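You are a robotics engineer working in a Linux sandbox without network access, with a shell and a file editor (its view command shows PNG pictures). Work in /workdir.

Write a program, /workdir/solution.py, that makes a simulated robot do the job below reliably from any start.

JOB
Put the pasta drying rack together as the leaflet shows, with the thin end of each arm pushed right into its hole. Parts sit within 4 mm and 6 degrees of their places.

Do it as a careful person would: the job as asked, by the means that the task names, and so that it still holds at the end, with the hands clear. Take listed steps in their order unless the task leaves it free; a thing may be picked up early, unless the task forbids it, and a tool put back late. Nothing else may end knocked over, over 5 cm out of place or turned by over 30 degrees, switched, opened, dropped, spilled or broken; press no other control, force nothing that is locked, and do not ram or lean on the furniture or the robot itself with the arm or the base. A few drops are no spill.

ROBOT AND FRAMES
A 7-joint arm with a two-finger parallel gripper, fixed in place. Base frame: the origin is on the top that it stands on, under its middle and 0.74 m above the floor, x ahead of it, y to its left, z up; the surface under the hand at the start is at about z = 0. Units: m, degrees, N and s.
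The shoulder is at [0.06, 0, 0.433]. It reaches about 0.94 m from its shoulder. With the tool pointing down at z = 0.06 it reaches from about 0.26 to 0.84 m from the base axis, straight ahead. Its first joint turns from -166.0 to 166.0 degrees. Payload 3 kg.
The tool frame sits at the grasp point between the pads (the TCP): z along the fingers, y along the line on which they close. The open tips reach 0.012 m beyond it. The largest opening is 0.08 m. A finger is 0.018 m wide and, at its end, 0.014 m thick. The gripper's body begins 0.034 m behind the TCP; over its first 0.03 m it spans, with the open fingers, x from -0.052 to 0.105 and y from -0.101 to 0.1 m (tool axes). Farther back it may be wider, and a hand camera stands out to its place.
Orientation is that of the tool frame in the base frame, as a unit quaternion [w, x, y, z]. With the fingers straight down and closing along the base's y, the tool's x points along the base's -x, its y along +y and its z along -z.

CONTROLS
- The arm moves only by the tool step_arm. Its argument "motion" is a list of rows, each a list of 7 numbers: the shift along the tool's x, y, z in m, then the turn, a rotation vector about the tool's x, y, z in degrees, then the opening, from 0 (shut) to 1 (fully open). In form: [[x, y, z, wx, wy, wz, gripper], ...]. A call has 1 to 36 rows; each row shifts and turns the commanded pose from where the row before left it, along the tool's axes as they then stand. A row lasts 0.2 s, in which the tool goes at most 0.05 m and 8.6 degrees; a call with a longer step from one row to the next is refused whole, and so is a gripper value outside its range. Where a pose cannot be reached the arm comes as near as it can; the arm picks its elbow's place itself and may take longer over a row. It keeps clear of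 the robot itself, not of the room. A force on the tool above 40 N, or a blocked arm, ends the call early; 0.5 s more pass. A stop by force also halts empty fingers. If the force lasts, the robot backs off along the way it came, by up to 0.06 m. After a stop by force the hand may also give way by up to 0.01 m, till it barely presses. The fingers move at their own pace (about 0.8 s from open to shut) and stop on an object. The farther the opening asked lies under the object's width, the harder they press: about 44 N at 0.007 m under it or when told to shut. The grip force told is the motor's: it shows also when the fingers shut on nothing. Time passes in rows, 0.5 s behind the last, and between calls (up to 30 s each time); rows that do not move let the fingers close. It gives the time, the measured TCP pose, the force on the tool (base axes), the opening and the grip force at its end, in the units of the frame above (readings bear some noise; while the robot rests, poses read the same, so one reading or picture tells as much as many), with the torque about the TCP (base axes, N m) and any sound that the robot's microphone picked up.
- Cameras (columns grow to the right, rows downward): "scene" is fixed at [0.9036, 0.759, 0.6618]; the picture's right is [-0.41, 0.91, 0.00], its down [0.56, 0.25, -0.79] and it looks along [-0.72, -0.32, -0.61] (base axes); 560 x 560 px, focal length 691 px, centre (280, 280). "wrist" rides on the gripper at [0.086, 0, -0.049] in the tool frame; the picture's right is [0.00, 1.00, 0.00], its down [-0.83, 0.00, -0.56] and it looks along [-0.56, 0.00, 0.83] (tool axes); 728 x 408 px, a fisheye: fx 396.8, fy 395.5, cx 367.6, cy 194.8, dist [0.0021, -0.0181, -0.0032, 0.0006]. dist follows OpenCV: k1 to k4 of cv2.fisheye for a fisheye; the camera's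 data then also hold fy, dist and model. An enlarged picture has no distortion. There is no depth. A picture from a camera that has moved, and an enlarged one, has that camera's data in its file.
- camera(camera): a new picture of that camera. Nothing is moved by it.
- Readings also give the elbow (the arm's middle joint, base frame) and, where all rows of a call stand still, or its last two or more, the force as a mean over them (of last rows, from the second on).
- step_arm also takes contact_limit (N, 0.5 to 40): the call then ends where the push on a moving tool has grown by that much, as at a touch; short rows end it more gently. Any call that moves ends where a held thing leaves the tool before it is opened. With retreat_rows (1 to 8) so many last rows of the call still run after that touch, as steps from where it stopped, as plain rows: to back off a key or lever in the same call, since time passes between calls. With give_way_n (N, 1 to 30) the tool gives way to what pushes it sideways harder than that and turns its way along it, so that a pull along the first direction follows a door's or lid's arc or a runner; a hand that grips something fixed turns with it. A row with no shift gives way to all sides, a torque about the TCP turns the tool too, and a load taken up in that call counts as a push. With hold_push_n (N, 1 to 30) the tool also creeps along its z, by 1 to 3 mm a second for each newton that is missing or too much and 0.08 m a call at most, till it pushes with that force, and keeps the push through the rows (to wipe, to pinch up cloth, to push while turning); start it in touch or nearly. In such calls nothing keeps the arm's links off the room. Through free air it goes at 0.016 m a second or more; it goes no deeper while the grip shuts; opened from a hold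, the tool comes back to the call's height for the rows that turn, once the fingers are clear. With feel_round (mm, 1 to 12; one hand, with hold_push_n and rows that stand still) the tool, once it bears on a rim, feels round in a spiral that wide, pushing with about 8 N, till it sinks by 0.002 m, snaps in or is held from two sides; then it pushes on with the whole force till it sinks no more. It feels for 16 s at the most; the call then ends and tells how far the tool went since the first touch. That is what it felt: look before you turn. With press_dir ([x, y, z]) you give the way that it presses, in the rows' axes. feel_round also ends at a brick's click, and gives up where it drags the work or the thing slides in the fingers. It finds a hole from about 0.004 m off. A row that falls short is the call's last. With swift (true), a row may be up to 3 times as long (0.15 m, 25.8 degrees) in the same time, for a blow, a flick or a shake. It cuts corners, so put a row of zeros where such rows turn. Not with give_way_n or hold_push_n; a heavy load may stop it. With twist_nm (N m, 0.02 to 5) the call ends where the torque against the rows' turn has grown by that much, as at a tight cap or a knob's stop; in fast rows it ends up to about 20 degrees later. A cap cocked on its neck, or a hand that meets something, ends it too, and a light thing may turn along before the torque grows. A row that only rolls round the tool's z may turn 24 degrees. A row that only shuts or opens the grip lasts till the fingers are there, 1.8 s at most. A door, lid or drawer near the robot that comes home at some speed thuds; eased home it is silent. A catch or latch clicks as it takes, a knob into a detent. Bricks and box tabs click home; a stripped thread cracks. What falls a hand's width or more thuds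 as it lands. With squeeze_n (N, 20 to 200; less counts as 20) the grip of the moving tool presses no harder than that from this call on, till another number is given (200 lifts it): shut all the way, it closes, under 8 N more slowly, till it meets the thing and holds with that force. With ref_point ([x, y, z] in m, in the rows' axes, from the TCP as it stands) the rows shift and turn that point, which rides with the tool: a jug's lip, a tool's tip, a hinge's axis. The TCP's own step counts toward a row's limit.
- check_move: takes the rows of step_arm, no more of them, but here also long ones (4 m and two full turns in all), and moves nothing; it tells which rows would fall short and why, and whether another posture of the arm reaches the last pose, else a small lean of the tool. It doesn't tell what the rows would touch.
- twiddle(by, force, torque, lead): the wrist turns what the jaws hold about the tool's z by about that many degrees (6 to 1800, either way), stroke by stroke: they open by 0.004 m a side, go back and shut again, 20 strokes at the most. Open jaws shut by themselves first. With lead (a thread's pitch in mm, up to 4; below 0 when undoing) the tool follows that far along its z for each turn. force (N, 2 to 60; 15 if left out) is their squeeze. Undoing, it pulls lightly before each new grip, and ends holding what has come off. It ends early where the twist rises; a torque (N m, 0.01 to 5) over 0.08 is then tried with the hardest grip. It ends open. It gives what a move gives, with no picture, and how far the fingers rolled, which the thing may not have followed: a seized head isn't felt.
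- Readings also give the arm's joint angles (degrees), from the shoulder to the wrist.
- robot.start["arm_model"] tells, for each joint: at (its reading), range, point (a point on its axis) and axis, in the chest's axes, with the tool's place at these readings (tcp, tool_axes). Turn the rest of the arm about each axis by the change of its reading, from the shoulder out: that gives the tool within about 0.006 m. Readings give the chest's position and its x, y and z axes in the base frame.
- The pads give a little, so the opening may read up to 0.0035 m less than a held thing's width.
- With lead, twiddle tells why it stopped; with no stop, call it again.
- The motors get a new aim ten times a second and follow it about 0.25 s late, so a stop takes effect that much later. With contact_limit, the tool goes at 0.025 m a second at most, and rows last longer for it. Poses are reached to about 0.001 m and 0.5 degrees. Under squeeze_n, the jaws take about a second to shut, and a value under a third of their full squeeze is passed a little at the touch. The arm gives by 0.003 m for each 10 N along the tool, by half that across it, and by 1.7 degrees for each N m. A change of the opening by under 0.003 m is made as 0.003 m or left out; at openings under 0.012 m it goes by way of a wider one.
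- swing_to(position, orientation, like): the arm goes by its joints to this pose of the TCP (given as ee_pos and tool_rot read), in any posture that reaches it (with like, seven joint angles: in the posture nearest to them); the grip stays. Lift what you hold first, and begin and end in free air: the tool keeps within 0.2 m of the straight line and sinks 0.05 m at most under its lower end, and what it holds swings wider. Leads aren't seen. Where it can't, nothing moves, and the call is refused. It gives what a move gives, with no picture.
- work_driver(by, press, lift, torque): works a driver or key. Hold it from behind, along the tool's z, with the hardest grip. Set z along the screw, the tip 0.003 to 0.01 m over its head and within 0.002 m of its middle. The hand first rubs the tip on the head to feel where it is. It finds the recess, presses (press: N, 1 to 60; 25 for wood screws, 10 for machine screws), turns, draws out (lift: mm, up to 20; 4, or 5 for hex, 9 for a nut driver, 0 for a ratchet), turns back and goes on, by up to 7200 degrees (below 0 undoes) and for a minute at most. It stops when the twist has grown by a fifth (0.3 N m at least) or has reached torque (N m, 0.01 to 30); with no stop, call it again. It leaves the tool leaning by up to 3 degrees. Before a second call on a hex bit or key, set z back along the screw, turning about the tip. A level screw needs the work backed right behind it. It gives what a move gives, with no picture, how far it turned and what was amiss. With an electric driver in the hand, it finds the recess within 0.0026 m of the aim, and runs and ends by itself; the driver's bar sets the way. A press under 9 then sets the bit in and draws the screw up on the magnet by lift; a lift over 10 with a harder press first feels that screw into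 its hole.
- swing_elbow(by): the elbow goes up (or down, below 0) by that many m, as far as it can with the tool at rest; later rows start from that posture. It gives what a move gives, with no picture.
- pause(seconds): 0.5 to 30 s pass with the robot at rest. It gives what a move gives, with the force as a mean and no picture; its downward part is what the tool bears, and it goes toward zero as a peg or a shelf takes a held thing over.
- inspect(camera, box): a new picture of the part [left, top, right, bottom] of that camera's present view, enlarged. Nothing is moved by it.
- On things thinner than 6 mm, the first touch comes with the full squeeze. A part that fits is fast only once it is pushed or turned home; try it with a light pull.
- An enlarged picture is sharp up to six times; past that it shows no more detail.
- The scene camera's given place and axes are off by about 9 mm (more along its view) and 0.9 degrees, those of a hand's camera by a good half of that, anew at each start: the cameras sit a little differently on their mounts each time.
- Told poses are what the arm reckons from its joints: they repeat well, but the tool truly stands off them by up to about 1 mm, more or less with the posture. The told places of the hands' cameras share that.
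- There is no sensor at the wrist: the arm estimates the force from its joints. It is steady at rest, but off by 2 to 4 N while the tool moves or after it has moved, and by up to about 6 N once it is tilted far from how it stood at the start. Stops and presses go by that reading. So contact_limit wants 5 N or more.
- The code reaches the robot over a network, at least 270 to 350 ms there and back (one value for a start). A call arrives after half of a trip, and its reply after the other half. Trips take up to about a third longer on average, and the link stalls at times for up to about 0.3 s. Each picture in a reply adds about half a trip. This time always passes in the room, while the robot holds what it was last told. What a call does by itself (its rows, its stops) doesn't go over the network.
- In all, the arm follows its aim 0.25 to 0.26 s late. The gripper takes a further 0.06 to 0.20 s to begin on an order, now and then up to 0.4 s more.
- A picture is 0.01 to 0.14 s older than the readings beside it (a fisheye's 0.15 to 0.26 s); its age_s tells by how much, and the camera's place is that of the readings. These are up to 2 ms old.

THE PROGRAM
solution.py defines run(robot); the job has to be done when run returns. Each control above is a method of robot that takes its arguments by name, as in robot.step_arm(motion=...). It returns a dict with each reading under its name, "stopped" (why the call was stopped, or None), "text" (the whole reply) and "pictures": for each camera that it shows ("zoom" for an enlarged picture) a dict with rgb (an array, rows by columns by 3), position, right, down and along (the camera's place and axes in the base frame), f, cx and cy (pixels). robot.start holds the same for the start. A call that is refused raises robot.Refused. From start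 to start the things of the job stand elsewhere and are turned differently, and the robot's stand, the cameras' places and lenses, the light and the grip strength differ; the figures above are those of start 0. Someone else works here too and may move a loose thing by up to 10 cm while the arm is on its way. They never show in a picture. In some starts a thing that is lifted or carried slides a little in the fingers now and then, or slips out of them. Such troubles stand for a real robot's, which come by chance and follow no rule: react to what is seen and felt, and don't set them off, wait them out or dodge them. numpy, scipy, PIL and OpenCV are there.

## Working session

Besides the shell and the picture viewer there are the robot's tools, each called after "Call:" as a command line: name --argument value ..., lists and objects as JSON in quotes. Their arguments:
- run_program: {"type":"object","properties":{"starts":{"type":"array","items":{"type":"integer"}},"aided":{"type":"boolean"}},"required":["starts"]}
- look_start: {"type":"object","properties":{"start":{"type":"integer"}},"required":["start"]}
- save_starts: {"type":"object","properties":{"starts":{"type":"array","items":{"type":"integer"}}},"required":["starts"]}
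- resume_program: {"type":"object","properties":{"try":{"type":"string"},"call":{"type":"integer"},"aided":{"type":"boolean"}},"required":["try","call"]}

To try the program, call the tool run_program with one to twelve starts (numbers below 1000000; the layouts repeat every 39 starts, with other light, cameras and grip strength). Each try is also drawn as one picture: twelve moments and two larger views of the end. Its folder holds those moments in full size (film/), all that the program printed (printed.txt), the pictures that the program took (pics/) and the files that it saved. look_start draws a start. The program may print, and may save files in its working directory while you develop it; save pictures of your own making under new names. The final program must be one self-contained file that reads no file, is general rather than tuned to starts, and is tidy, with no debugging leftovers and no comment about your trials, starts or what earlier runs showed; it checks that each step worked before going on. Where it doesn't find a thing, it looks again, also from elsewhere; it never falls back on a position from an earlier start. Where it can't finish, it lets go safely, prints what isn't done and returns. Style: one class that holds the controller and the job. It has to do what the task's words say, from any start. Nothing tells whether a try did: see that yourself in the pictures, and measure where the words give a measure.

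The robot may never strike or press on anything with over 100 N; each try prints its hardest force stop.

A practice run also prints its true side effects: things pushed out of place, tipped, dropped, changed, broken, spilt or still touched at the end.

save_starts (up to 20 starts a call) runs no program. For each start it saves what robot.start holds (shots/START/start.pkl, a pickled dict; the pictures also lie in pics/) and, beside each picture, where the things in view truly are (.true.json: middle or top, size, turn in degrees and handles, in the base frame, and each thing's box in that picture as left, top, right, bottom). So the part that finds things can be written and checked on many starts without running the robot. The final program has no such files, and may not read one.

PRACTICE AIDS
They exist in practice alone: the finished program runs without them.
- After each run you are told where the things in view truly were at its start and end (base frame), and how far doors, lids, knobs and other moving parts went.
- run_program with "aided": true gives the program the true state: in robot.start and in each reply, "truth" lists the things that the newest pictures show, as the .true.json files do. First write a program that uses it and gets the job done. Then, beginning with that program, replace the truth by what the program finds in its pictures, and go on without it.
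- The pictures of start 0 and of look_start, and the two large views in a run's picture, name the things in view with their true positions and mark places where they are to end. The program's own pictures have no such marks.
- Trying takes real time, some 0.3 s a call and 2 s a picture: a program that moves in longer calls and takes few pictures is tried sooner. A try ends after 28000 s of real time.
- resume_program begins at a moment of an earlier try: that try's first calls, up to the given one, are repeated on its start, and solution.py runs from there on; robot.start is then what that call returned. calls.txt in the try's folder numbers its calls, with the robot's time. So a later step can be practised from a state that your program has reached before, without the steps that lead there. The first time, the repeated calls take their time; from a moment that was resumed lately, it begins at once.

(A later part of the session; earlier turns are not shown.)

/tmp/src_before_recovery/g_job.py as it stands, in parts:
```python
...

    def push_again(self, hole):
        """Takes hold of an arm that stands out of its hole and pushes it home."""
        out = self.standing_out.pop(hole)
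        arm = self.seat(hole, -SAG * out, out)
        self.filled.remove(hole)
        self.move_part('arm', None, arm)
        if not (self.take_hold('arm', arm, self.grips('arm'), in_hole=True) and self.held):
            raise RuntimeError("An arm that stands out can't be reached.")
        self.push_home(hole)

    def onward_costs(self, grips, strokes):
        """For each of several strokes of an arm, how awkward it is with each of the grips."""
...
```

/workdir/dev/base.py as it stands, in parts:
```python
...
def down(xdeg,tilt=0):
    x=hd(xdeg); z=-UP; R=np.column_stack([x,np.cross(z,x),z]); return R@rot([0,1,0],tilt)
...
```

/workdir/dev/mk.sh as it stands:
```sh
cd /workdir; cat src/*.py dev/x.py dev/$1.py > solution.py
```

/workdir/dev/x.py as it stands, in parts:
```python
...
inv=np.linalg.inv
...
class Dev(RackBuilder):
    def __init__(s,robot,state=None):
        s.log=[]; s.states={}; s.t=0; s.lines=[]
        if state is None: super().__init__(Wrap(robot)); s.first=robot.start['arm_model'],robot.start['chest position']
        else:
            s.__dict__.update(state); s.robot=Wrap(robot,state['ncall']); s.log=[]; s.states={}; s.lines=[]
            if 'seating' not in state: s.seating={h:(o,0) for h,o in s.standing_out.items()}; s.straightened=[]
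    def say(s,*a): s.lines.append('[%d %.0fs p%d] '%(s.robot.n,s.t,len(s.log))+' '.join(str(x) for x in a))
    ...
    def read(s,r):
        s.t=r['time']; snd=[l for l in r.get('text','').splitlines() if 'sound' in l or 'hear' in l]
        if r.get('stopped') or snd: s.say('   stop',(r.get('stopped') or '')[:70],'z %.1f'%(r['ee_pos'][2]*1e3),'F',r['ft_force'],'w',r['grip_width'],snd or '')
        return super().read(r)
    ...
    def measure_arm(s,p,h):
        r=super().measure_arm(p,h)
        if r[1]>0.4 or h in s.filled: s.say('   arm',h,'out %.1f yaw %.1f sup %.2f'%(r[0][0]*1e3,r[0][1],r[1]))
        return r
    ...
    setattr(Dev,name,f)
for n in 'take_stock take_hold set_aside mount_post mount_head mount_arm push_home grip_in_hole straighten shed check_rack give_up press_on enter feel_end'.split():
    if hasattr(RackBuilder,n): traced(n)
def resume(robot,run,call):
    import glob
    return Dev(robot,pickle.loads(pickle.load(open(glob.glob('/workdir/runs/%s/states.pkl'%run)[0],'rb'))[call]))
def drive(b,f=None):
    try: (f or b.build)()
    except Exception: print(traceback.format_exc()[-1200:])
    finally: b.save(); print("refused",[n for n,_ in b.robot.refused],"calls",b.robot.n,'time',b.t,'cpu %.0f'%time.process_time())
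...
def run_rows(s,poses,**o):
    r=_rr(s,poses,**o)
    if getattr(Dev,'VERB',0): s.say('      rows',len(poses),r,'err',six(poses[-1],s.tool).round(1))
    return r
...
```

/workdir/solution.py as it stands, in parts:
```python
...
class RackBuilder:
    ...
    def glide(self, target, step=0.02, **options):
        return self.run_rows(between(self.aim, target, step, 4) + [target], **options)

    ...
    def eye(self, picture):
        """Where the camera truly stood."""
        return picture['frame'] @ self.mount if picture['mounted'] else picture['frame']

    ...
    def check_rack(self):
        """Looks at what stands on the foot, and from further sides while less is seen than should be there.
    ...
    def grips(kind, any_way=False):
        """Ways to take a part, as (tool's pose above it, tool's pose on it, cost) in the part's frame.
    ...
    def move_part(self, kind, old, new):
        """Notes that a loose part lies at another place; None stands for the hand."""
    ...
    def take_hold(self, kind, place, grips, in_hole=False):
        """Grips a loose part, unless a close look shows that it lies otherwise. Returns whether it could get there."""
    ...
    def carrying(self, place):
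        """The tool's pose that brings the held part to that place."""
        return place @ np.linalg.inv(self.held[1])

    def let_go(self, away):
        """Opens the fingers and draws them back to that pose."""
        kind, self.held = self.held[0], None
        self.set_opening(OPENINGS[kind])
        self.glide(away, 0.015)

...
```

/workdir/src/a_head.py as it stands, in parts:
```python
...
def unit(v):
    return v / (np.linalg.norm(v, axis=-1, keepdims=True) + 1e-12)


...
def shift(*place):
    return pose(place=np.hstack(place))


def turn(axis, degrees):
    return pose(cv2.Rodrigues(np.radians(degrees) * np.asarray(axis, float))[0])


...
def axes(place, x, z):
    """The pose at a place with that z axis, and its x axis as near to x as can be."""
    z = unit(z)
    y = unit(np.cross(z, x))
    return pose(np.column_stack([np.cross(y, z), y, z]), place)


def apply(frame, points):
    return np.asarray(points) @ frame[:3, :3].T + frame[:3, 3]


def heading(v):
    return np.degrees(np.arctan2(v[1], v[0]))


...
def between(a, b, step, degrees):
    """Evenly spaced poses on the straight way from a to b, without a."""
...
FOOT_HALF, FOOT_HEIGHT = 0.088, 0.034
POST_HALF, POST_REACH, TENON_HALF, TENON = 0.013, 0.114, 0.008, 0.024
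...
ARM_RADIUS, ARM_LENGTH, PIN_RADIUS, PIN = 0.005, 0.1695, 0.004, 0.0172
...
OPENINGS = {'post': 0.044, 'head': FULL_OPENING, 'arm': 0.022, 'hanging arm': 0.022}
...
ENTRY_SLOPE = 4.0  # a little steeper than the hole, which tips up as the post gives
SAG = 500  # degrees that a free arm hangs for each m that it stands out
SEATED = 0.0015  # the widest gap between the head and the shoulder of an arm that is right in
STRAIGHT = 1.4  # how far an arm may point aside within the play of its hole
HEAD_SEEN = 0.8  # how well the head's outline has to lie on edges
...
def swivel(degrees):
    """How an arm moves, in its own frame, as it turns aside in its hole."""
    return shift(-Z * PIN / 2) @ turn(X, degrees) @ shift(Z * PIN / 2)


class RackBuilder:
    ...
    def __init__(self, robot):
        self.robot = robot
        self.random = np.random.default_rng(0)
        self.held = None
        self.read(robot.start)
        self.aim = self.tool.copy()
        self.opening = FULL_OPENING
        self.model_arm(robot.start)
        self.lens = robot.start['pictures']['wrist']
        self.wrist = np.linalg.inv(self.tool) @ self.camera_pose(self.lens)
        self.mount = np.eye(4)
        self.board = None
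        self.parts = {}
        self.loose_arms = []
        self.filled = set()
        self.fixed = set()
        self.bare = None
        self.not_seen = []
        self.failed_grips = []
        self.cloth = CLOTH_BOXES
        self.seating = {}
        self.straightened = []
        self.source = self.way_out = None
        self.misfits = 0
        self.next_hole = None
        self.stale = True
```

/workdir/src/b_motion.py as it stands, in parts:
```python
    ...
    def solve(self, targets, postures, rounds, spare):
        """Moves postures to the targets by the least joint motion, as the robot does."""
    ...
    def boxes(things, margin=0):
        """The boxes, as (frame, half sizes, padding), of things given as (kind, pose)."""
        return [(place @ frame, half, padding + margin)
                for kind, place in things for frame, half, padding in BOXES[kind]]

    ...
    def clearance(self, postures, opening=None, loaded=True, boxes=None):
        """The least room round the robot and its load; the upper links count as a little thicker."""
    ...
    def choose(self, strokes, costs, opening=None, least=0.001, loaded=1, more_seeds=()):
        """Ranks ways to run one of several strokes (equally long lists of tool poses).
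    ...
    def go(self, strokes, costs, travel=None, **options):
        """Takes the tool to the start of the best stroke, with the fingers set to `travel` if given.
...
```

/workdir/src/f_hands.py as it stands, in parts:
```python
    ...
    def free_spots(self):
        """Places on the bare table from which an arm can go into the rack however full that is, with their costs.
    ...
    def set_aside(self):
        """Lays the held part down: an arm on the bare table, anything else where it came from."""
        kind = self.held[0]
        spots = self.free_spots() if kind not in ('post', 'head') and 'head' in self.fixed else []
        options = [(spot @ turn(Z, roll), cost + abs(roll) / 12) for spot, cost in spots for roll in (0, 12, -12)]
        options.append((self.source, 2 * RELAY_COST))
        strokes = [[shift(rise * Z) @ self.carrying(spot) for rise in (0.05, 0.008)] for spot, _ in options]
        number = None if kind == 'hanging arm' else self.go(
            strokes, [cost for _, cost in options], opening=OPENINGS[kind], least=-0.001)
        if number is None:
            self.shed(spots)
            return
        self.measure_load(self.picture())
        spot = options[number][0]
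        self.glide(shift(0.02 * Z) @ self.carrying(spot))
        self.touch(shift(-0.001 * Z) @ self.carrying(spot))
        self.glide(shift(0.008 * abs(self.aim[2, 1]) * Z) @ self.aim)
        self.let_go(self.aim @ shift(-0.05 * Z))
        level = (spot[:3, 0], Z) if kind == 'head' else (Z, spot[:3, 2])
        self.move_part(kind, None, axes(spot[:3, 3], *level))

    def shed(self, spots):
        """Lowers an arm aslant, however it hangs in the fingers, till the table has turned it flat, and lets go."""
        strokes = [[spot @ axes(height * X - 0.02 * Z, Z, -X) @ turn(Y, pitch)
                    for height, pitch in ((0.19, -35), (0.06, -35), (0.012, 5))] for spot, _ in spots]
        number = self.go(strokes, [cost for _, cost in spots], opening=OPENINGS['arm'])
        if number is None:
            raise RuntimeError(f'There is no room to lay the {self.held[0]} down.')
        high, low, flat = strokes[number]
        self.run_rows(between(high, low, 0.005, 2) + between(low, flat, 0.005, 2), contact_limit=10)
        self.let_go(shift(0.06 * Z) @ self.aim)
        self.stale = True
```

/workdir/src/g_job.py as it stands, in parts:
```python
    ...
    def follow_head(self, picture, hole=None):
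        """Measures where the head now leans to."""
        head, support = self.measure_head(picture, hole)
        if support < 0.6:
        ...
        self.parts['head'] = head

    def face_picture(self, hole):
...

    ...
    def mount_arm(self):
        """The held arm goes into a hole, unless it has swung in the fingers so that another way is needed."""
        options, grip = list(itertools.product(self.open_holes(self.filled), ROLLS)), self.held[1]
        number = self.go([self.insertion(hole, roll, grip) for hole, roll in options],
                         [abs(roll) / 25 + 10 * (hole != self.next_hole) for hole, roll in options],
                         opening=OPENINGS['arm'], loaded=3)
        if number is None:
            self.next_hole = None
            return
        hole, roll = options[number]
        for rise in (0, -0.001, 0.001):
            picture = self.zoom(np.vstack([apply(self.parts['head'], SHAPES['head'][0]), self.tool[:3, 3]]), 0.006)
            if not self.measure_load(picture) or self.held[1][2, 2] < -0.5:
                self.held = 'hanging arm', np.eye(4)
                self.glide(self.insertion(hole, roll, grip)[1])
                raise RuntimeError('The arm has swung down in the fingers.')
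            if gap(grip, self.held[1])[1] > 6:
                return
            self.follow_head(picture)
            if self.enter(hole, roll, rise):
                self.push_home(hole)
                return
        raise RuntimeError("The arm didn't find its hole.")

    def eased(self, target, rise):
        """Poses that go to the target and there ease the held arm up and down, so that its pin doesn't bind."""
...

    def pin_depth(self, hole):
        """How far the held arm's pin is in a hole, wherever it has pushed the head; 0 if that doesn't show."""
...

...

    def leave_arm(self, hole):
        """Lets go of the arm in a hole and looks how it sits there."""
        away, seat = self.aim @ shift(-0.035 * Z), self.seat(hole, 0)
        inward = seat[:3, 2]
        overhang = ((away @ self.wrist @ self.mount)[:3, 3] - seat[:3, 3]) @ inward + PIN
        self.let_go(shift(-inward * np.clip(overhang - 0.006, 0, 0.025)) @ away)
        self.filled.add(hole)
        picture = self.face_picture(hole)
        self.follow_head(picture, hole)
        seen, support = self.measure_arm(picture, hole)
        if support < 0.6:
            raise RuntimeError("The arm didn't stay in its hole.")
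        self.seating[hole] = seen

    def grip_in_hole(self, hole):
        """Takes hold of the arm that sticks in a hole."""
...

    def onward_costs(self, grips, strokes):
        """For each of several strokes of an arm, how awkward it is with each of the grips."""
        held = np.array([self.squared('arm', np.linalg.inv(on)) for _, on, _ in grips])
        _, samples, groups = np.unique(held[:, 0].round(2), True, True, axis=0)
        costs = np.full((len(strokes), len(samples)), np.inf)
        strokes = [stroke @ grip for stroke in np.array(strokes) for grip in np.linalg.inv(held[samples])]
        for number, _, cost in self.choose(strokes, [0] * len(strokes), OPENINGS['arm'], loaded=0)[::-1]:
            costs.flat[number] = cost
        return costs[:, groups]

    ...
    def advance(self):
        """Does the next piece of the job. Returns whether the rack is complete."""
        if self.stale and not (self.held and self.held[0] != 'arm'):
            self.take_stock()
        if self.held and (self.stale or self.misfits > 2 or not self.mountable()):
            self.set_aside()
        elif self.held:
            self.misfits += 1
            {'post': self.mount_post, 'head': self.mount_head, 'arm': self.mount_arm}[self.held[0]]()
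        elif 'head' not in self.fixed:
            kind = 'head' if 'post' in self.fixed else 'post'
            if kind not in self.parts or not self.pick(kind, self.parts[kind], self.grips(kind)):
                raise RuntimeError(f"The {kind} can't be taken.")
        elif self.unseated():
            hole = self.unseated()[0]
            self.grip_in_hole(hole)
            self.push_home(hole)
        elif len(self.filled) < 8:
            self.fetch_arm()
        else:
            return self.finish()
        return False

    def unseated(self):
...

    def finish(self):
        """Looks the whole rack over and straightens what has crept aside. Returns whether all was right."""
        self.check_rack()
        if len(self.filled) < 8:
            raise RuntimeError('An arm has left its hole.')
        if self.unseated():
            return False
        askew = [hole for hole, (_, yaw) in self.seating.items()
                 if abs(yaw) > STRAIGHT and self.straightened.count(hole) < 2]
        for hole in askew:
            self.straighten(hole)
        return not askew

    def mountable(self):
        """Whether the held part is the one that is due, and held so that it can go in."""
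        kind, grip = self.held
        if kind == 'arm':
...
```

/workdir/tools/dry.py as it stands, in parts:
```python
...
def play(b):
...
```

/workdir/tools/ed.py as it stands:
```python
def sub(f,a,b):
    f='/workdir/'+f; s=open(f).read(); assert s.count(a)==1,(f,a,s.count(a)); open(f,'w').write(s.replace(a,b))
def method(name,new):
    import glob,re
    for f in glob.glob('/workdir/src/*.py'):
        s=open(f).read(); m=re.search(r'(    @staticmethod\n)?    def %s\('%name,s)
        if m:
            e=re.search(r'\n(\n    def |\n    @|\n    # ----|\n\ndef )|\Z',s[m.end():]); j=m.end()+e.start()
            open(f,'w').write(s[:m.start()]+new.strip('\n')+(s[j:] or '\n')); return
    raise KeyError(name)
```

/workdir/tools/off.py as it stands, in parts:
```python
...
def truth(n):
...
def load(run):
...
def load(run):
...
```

```bash
cd /workdir && cat > /tmp/e3.py <<'E'
exec(open('/workdir/tools/ed.py').read())
method('push_home','''
    def twist(self):
        """How far the head is turned in its play."""
        return heading((np.linalg.inv(self.home('head')) @ self.parts['head'])[:3, 0])

    def push_home(self, hole):
        """Pushes the held arm in till the post has given all it can, eases the post back, lets go and looks."""
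        head = self.parts['head']
        untwist = head @ turn(Z, np.clip(-self.twist(), -2.5, 2.5)) @ np.linalg.inv(head)
        seat = untwist @ self.seat(hole, ENTRY_SLOPE)
        inward = unit(seat[:3, 2] * [1, 1, 0])
        pivot = apply(self.parts['foot'], Z * FOOT_HEIGHT) + POST_HALF * inward
        lean = np.degrees((head - self.home('head'))[:3, 3] @ inward / (head[2, 3] - pivot[2]))
        home = self.carrying(axes(seat[:3, 3], (self.tool @ self.held[1])[:3, 0], seat[:3, 2]))

        def leaning(angle):
            tilt = turn(np.cross(Z, inward), angle - np.clip(lean - 0.5, 0, 1))
            return shift(pivot) @ tilt @ shift(-pivot) @ home

        for angle, rise in ((1.3, 0.001), (1.9, 0.0015), (2.3, 0.002)):
            self.run_rows(self.eased(leaning(angle), rise), contact_limit=9)
            if self.pin_depth(hole) > PIN - SEATED:
                self.glide(leaning(0.6), 0.001)
                break
        away = self.aim @ shift(-0.035 * Z)
        overhang = ((away @ self.wrist @ self.mount)[:3, 3] - seat[:3, 3]) @ inward + PIN
        self.let_go(shift(-inward * np.clip(overhang - 0.006, 0, 0.025)) @ away)
        self.filled.add(hole)
        picture = self.face_picture(hole)
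        self.follow_head(picture, hole)
        seen, support = self.measure_arm(picture, hole)
        if support < 0.6:
            raise RuntimeError("The arm didn't stay in its hole.")
        self.seating[hole] = seen
''')
s=open('/workdir/src/g_job.py').read()
i=s.index('    def leave_arm('); j=s.index('    def onward_costs(')
s=s[:i]+'''    def push_again(self, hole):
        """Takes hold of an arm that stands out of its hole or points aside, and pushes it home."""
        out, yaw = self.seating.pop(hole)
        arm = self.seat(hole, -SAG * out, out) @ swivel(yaw)
        self.filled.remove(hole)
        self.move_part('arm', None, arm)
        if not (self.take_hold('arm', arm, self.grips('arm'), in_hole=True) and self.held):
            raise RuntimeError("An arm on the rack can't be reached.")
        self.push_home(hole)

'''+s[j:]
open('/workdir/src/g_job.py','w').write(s)
sub('src/g_job.py',"""            hole = self.unseated()[0]
            self.grip_in_hole(hole)
            self.push_home(hole)
""","""            self.push_again(self.unseated()[0])
""")
method('finish','''
    def finish(self):
        """Looks the whole rack over and straightens the arm that has crept farthest. Returns whether all was right."""
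        self.check_rack()
        if len(self.filled) < 8:
            raise RuntimeError('An arm has left its hole.')
        if self.unseated():
            return False
        aside, hole = max((max(abs(yaw), abs(0.8 * yaw + self.twist())), hole)
                          for hole, (_, yaw) in self.seating.items())
        if aside < STRAIGHT or self.straightened == 6:
            return True
        self.straightened += 1
        self.push_again(hole)
        return False
''')
sub('src/a_head.py',"self.straightened = []","self.straightened = 0")
sub('src/a_head.py',"STRAIGHT = 1.4  # how far an arm may point aside within the play of its hole","STRAIGHT = 1.7  # how far an arm may point aside, in the play of its hole and of the post")
sub('dev/x.py',"s.straightened=[]","s.straightened=0")
sub('dev/x.py',"grip_in_hole straighten shed","push_again shed")
sub('dev/x.py',"'out %.1f yaw %.1f sup %.2f'%(r[0][0]*1e3,r[0][1],r[1])","'out %.1f yaw %.1f sup %.2f twist %.1f'%(r[0][0]*1e3,r[0][1],r[1],s.twist())")
E
python /tmp/e3.py; cat > dev/g1.py <<'E'
def run(robot):
    b=resume(robot,'034_start85',203)
    b.glide(b.aim@shift(-0.052*X)); b.held='hanging arm',np.eye(4); b.stale=True
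    drive(b)
E
sh dev/mk.sh g1; python -c "import ast;ast.parse(open('solution.py').read())"
```

```text
(no output)
```

Call:
resume_program --try "034_start85" --call 203 --aided true

```text
start 85: the program ran to its end; ended at 767 s after 98 calls; force stops 0; side effects: none; picture: runs/037_start85/film.png
truly, at the start (base frame, m): rack foot middle [0.199, -0.514, 0.029], turned -86.0 degrees; rack post middle [0.364, -0.333, 0.025], turned -3.0 degrees; rack head middle [0.385, -0.503, 0.036], turned -84.0 degrees; rack arm middle [0.214, -0.359, 0.029], turned -180.0 degrees; rack arm middle [0.214, -0.314, 0.029], turned -180.0 degrees; rack arm middle [0.213, -0.269, 0.029], turned -180.0 degrees; rack arm middle [0.213, -0.224, 0.029], turned -180.0 degrees; rack arm middle [0.215, -0.649, 0.029], turned -180.0 degrees; rack arm middle [0.216, -0.694, 0.029], turned -180.0 degrees; rack arm middle [0.216, -0.739, 0.029], turned -180.0 degrees; rack arm middle [0.216, -0.784, 0.029], turned -180.0 degrees; drying rack leaflet middle [0.53, -0.3, 0.133], turned -90.0 degrees
truly, at the end (base frame, m): rack foot middle [0.198, -0.513, 0.029], turned -86.0 degrees; rack post middle [0.198, -0.513, 0.136], turned 4.0 degrees; rack head middle [0.199, -0.513, 0.25], turned -86.0 degrees; rack arm middle [0.272, -0.577, 0.262], turned -41.0 degrees; rack arm middle [0.125, -0.449, 0.262], turned 139.0 degrees; rack arm middle [0.262, -0.438, 0.262], turned 50.0 degrees; rack arm middle [0.134, -0.586, 0.262], turned -132.0 degrees; rack arm middle [0.207, -0.611, 0.262], turned -85.0 degrees; rack arm middle [0.297, -0.505, 0.262], turned 4.0 degrees; rack arm middle [0.193, -0.414, 0.262], turned 93.0 degrees; rack arm middle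 [0.101, -0.52, 0.262], turned -176.0 degrees; drying rack board middle [0.26, -0.503, 0.014], turned -90.0 degrees
[227] The arm isn't where it was.
The rack is put together.
refused [] calls 301 time 766.2 cpu 65
```

```bash
cd /workdir && cut -c1-150 runs/037_start85/trace.txt | grep -v "fit m" | awk '!/    arm [0-7] out/ || /yaw -?[1-9]/' | head -70; python - <<'E'
import pickle
T=pickle.load(open('runs/037_start85/truth.pkl','rb'))
for n,k,t in T[:12]: print(n,k,[(x[0][5:],x[1],x[2]) for x in t if x[0]=='rack head' or x[0]=='rack arm' and abs(x[1][2]-0.262)>0.002])
E
```

```text
[204 516s p0] set_aside
[204 516s p0] shed
[211 541s p0] take_stock
[221 560s p3] check_rack
[223 563s p4]    arm 0 out 0.0 yaw -2.7 sup 0.99 twist -3.1
[223 563s p4]    arm 4 out 0.0 yaw -1.1 sup 0.97 twist -3.1
[223 563s p4]    arm 5 out 0.0 yaw -2.9 sup 0.96 twist -3.1
[223 563s p4]    arm 6 out 0.0 yaw -2.1 sup 0.90 twist -3.1
[223 563s p4]    arm 7 out 0.0 yaw -1.0 sup 0.93 twist -3.1
[223 563s p4]    stock ['foot', 'post', 'head'] 1 fixed {'head', 'post'} {0, 1, 2, 4, 5, 6, 7} mount [-0.6  0.1  4.6  0.1  0.3  0.6]
[223 563s p4]    plan [-0.1  -0.41]>3
[223 563s p4] take_hold arm
[227 582s p5]    fit look_closely arm 0.37 [  0.  -25.8   3.8  -0.3  -0.   -0. ]
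[227 582s p5]    fit look_closely arm 0.38 [  0.1 -25.7   4.   -0.3  -0.    0. ]
[227 582s p5] SETBACK The arm isn't where it was.
[227 582s p5] take_stock
[236 599s p8] check_rack
[238 603s p9]    arm 0 out 0.0 yaw -2.6 sup 0.98 twist -3.2
[238 603s p9]    arm 4 out 0.0 yaw -1.1 sup 0.98 twist -3.2
[238 603s p9]    arm 5 out 0.0 yaw -2.9 sup 0.93 twist -3.2
[238 603s p9]    arm 6 out 0.0 yaw -2.2 sup 0.92 twist -3.2
[238 603s p9]    arm 7 out 0.0 yaw -1.0 sup 0.93 twist -3.2
[238 603s p9]    fit take_stock arm 0.28 [-0.   3.8  0.5  0.4  0.  -0. ]
[238 603s p9]    fit take_stock arm 0.28 [-2.1  1.4  0.4 -0.3  0.4  0. ]
[238 603s p9]    stock ['foot', 'post', 'head'] 1 fixed {'head', 'post'} {0, 1, 2, 4, 5, 6, 7} mount [-0.6  0.1  4.6  0.1  0.3  0.6]
[238 603s p9]    plan [ 0.09 -0.34]>3
[238 603s p9] take_hold arm
[243 630s p10]    fit look_closely arm 0.85 [-0.   0.5 -0.1  0.   0.  -0. ]
[243 630s p10]    fit look_closely arm 0.85 [-0.  0. -0. -0.  0.  0.]
[246 640s p10]    held True 0.0088 [62.  0. 30.  0. 72.  0.] [ 0.09 -0.34  0.01]
[247 641s p10] mount_arm
[251 650s p11] enter 3 0 0
[254 659s p12]    depth 6.7 tip vs rest [ -0.9  -0.3 -10.7]
[254 659s p12]    entered True
[254 659s p12] push_home 3
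[256 665s p13]    depth 16.4 tip vs rest [0.  0.  4.7]
[260 672s p14]    arm 3 out 0.0 yaw 1.0 sup 0.98 twist -1.7
[260 672s p14] check_rack
[262 676s p15]    arm 0 out 0.0 yaw -3.0 sup 0.97 twist -1.7
[262 676s p15]    arm 3 out 0.0 yaw 1.0 sup 0.96 twist -1.7
[262 676s p15]    arm 5 out 0.0 yaw -2.3 sup 0.93 twist -1.7
[262 676s p15]    arm 6 out 0.0 yaw -1.8 sup 0.92 twist -1.7
[262 676s p15]    arm 7 out 0.0 yaw -1.1 sup 0.91 twist -1.7
[262 676s p15] push_again 0
[262 676s p15] take_hold arm
[264 684s p16]    fit look_closely arm 0.90 [-0.   0.3  0.   0.   0.  -0. ]
[267 692s p16]    held True 0.0092 [63.  0. 23.  0. 72.  0.] [ 0.11 -0.06  0.26]
[267 692s p16] push_home 0
[269 697s p17]    depth 17.6 tip vs rest [0.3 0.8 5.4]
[273 704s p18] check_rack
[275 708s p19]    arm 3 out 0.0 yaw 1.0 sup 0.97 twist -0.6
[275 708s p19]    arm 5 out 0.0 yaw -2.6 sup 0.96 twist -0.6
[275 708s p19]    arm 6 out 0.0 yaw -2.2 sup 0.92 twist -0.6
[275 708s p19]    arm 7 out 0.0 yaw -1.3 sup 0.94 twist -0.6
[275 708s p19] push_again 5
[275 708s p19] take_hold arm
[277 715s p20]    fit look_closely arm 0.78 [-0.  -0.2  0.   0.5  0.  -0. ]
[280 724s p20]    held True 0.0094 [57.  0. 35.  0. 60.  0.] [-0.06 -0.13  0.26]
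[280 724s p20] push_home 5
[282 728s p21]    depth 18.3 tip vs rest [0.2 0.  4.8]
[286 734s p22] check_rack
[288 739s p23]    arm 6 out 0.0 yaw -2.1 sup 0.91 twist 0.0
[288 739s p23]    arm 7 out 0.0 yaw -1.1 sup 0.95 twist 0.0
[288 739s p23] push_again 6
[288 739s p23] take_hold arm
[290 742s p24]    fit look_closely arm 0.79 [-0.  -0.6 -0.   0.1  0.  -0. ]
[293 751s p24]    held True 0.0091 [63.  0. 24.  0. 72.  0.] [ 0.01 -0.16  0.26]
[293 751s p24] push_home 6
[295 755s p25]    depth 17.8 tip vs rest [ 0.3 -0.3  5.5]
[299 762s p26] check_rack
204 step_arm [('head', [0.198, -0.514, 0.25], -86.0), ('arm', [0.279, -0.42, 0.294], 49.0)]
205 swing_to [('head', [0.198, -0.514, 0.25], -86.0), ('arm', [0.342, -0.408, 0.533], 65.0)]
206 swing_to [('head', [0.198, -0.514, 0.25], -86.0), ('arm', [-0.027, -0.548, 0.558], 74.0)]
207 swing_to [('head', [0.198, -0.514, 0.25], -86.0), ('arm', [-0.079, -0.597, 0.202], 90.0)]
208 step_arm [('head', [0.198, -0.514, 0.25], -86.0), ('arm', [-0.079, -0.596, 0.041], 90.0)]
209 step_arm [('head', [0.198, -0.513, 0.25], -92.0), ('arm', [-0.079, -0.597, 0.011], 90.0)]
210 step_arm [('head', [0.198, -0.513, 0.25], -92.0), ('arm', [-0.079, -0.597, 0.005], 90.0)]
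211 step_arm [('head', [0.204, -0.513, 0.25], -90.0), ('arm', [0.273, -0.582, 0.26], -45.0), ('arm', [0.137, -0.441, 0.265], 133.0), ('arm', [-0.079, -0.597, 0.005], 90.0), ('arm', [0.134, -0.582, 0.265], -136.0), ('arm', [0.302, -0.512, 0.259], 1.0), ('arm', [0.108, -0.509, 0.277], 176.0)]
212 step_arm [('head', [0.204, -0.513, 0.25], -89.0), ('arm', [0.274, -0.581, 0.26], -45.0), ('arm', [0.137, -0.441, 0.265], 133.0), ('arm', [-0.079, -0.597, 0.005], 90.0), ('arm', [0.135, -0.582, 0.265], -135.0), ('arm', [0.303, -0.511, 0.259], 1.0), ('arm', [0.108, -0.509, 0.277], 177.0)]
213 swing_to [('head', [0.196, -0.513, 0.25], -89.0), ('arm', [-0.079, -0.597, 0.005], 90.0)]
214 swing_to [('head', [0.198, -0.513, 0.25], -89.0), ('arm', [-0.079, -0.597, 0.005], 90.0)]
215 camera [('head', [0.198, -0.513, 0.25], -89.0), ('arm', [-0.079, -0.597, 0.005], 90.0)]
```

```bash
cd /workdir && cat > /tmp/c.py <<'E'
exec(open('tools/off.py').read())
L,at=load('037_start85')
b=at(211); print('joints at 211',np.degrees(b.joints).round(),b.tool[:3,3],b.tool[:3,2])
arms=b.boxes([('arm',b.seat(h)) for h in b.filled])
b.held=None
top=b.tool.copy(); q=b.joints[None]
low=shift(-0.06*Z)@top
path=between(top,low,0.015,5)+between(low,shift(0.048*Z)@low@turn(Y,-40),0.02,8)+between(shift(0.048*Z)@low@turn(Y,-40),shift(0.178*Z)@low@turn(Y,-40),0.02,8)
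for t in [top]+path:
    q,_=b.solve(t[None],q,8,0.05); print(t[2,3].round(3),np.degrees(q[0]).round(),b.clearance(q,0.022,False,arms).round(3))
E
python /tmp/c.py
```

```text
joints at 211 [-130.   52.   26.  105.  -42.   27. -166.] [-0.08  -0.615  0.076] [ 0.003 -0.088 -0.996]
0.076 [-130.   52.   26.  105.  -42.   27. -166.] [-0.012]
0.061 [-129.   54.   25.  104.  -43.   26. -166.] [-0.011]
0.046 [-128.   56.   24.  103.  -44.   25. -166.] [-0.006]
0.031 [-128.   58.   23.  101.  -44.   24. -165.] [0.002]
0.016 [-127.   60.   22.  100.  -45.   24. -165.] [0.012]
0.026 [-127.   61.   25.   95.  -40.   36. -169.] [-0.019]
0.035 [-125.   62.   26.   89.  -36.   49. -172.] [-0.021]
0.045 [-123.   64.   26.   82.  -33.   62. -175.] [0.003]
0.054 [-119.   68.   26.   72.  -31.   75. -177.] [0.023]
0.064 [-115.   73.   25.   58.  -29.   89. -180.] [0.017]
0.083 [-116.   71.   25.   60.  -29.   90. -179.] [0.023]
0.101 [-116.   68.   26.   62.  -28.   90. -179.] [0.032]
0.12 [-117.   66.   26.   64.  -28.   91. -179.] [0.044]
0.138 [-117.   64.   27.   65.  -28.   92. -179.] [0.057]
0.157 [-118.   62.   27.   66.  -27.   93. -179.] [0.057]
0.175 [-118.   60.   27.   66.  -27.   95. -179.] [0.052]
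0.194 [-118.   59.   28.   67.  -26.   96. -179.] [0.05]
```

```bash
cd /workdir && cat > /tmp/e4.py <<'E'
exec(open('/workdir/tools/ed.py').read())
method('shed','''
    def shed(self, spots):
        """Lowers an arm aslant, however it hangs in the fingers, till the table has turned it flat, and lets go."""
        high, low, flat = (axes(height * X - 0.02 * Z, Z, -X) @ turn(Y, pitch)
                           for height, pitch in ((0.19, -35), (0.06, -35), (0.012, 5)))
        way = [high] + between(high, low, 0.005, 2) + between(low, flat, 0.005, 2)
        number = self.go([spot @ way[::-4][::-1] for spot, _ in spots], [cost for _, cost in spots],
                         opening=OPENINGS['arm'])
        if number is None:
            raise RuntimeError(f'There is no room to lay the {self.held[0]} down.')
        spot = spots[number][0]
        self.run_rows(spot @ way, contact_limit=10)
        self.let_go(spot @ (low if self.aim[2, 3] < 0.06 else high))
        self.stale = True
''')
sub('src/f_hands.py',"way = [high] + between(high, low, 0.005, 2) + between(low, flat, 0.005, 2)\n        number = self.go([spot @ way[::-4][::-1] for spot, _ in spots], [cost for _, cost in spots],\n                         opening=OPENINGS['arm'])",
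"way = [high] + between(high, low, 0.0047, 2) + between(low, flat, 0.005, 2)\n        number = self.go([spot @ way[::4] for spot, _ in spots], [cost for _, cost in spots], opening=OPENINGS['arm'])")
sub('src/f_hands.py',"        self.let_go(self.aim @ shift(-0.05 * Z))\n","        self.let_go(shift(0.05 * Z) @ self.carrying(spot))\n")
E
python /tmp/e4.py; cat > /tmp/c.py <<'E'
exec(open('tools/off.py').read())
high, low, flat = (axes(height * X - 0.02 * Z, Z, -X) @ turn(Y, pitch) for height, pitch in ((0.19, -35), (0.06, -35), (0.012, 5)))
way = [high] + between(high, low, 0.0047, 2) + between(low, flat, 0.005, 2); print(len(way))
for run in ('034_start85','034_start81','034_start83','034_start78','034_start76'):
    L,at=load(run); b=at(200); b.held='hanging arm',np.eye(4); spots=b.free_spots(); t=time.time()
    r=b.choose([s@way[::4] for s,_ in spots],[c for _,c in spots],0.022); print(run,len(b.filled),len(spots),len(r),len({x[0] for x in r}),time.time()-t)
E
python /tmp/c.py; sh dev/mk.sh full
```

```text
49
034_start85 7 40 28 11 0.2395012378692627
034_start81 6 40 49 14 0.22997331619262695
034_start83 4 10 4 3 0.05999612808227539
034_start78 4 36 38 10 0.22012019157409668
034_start76 5 40 30 11 0.23551726341247559
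```

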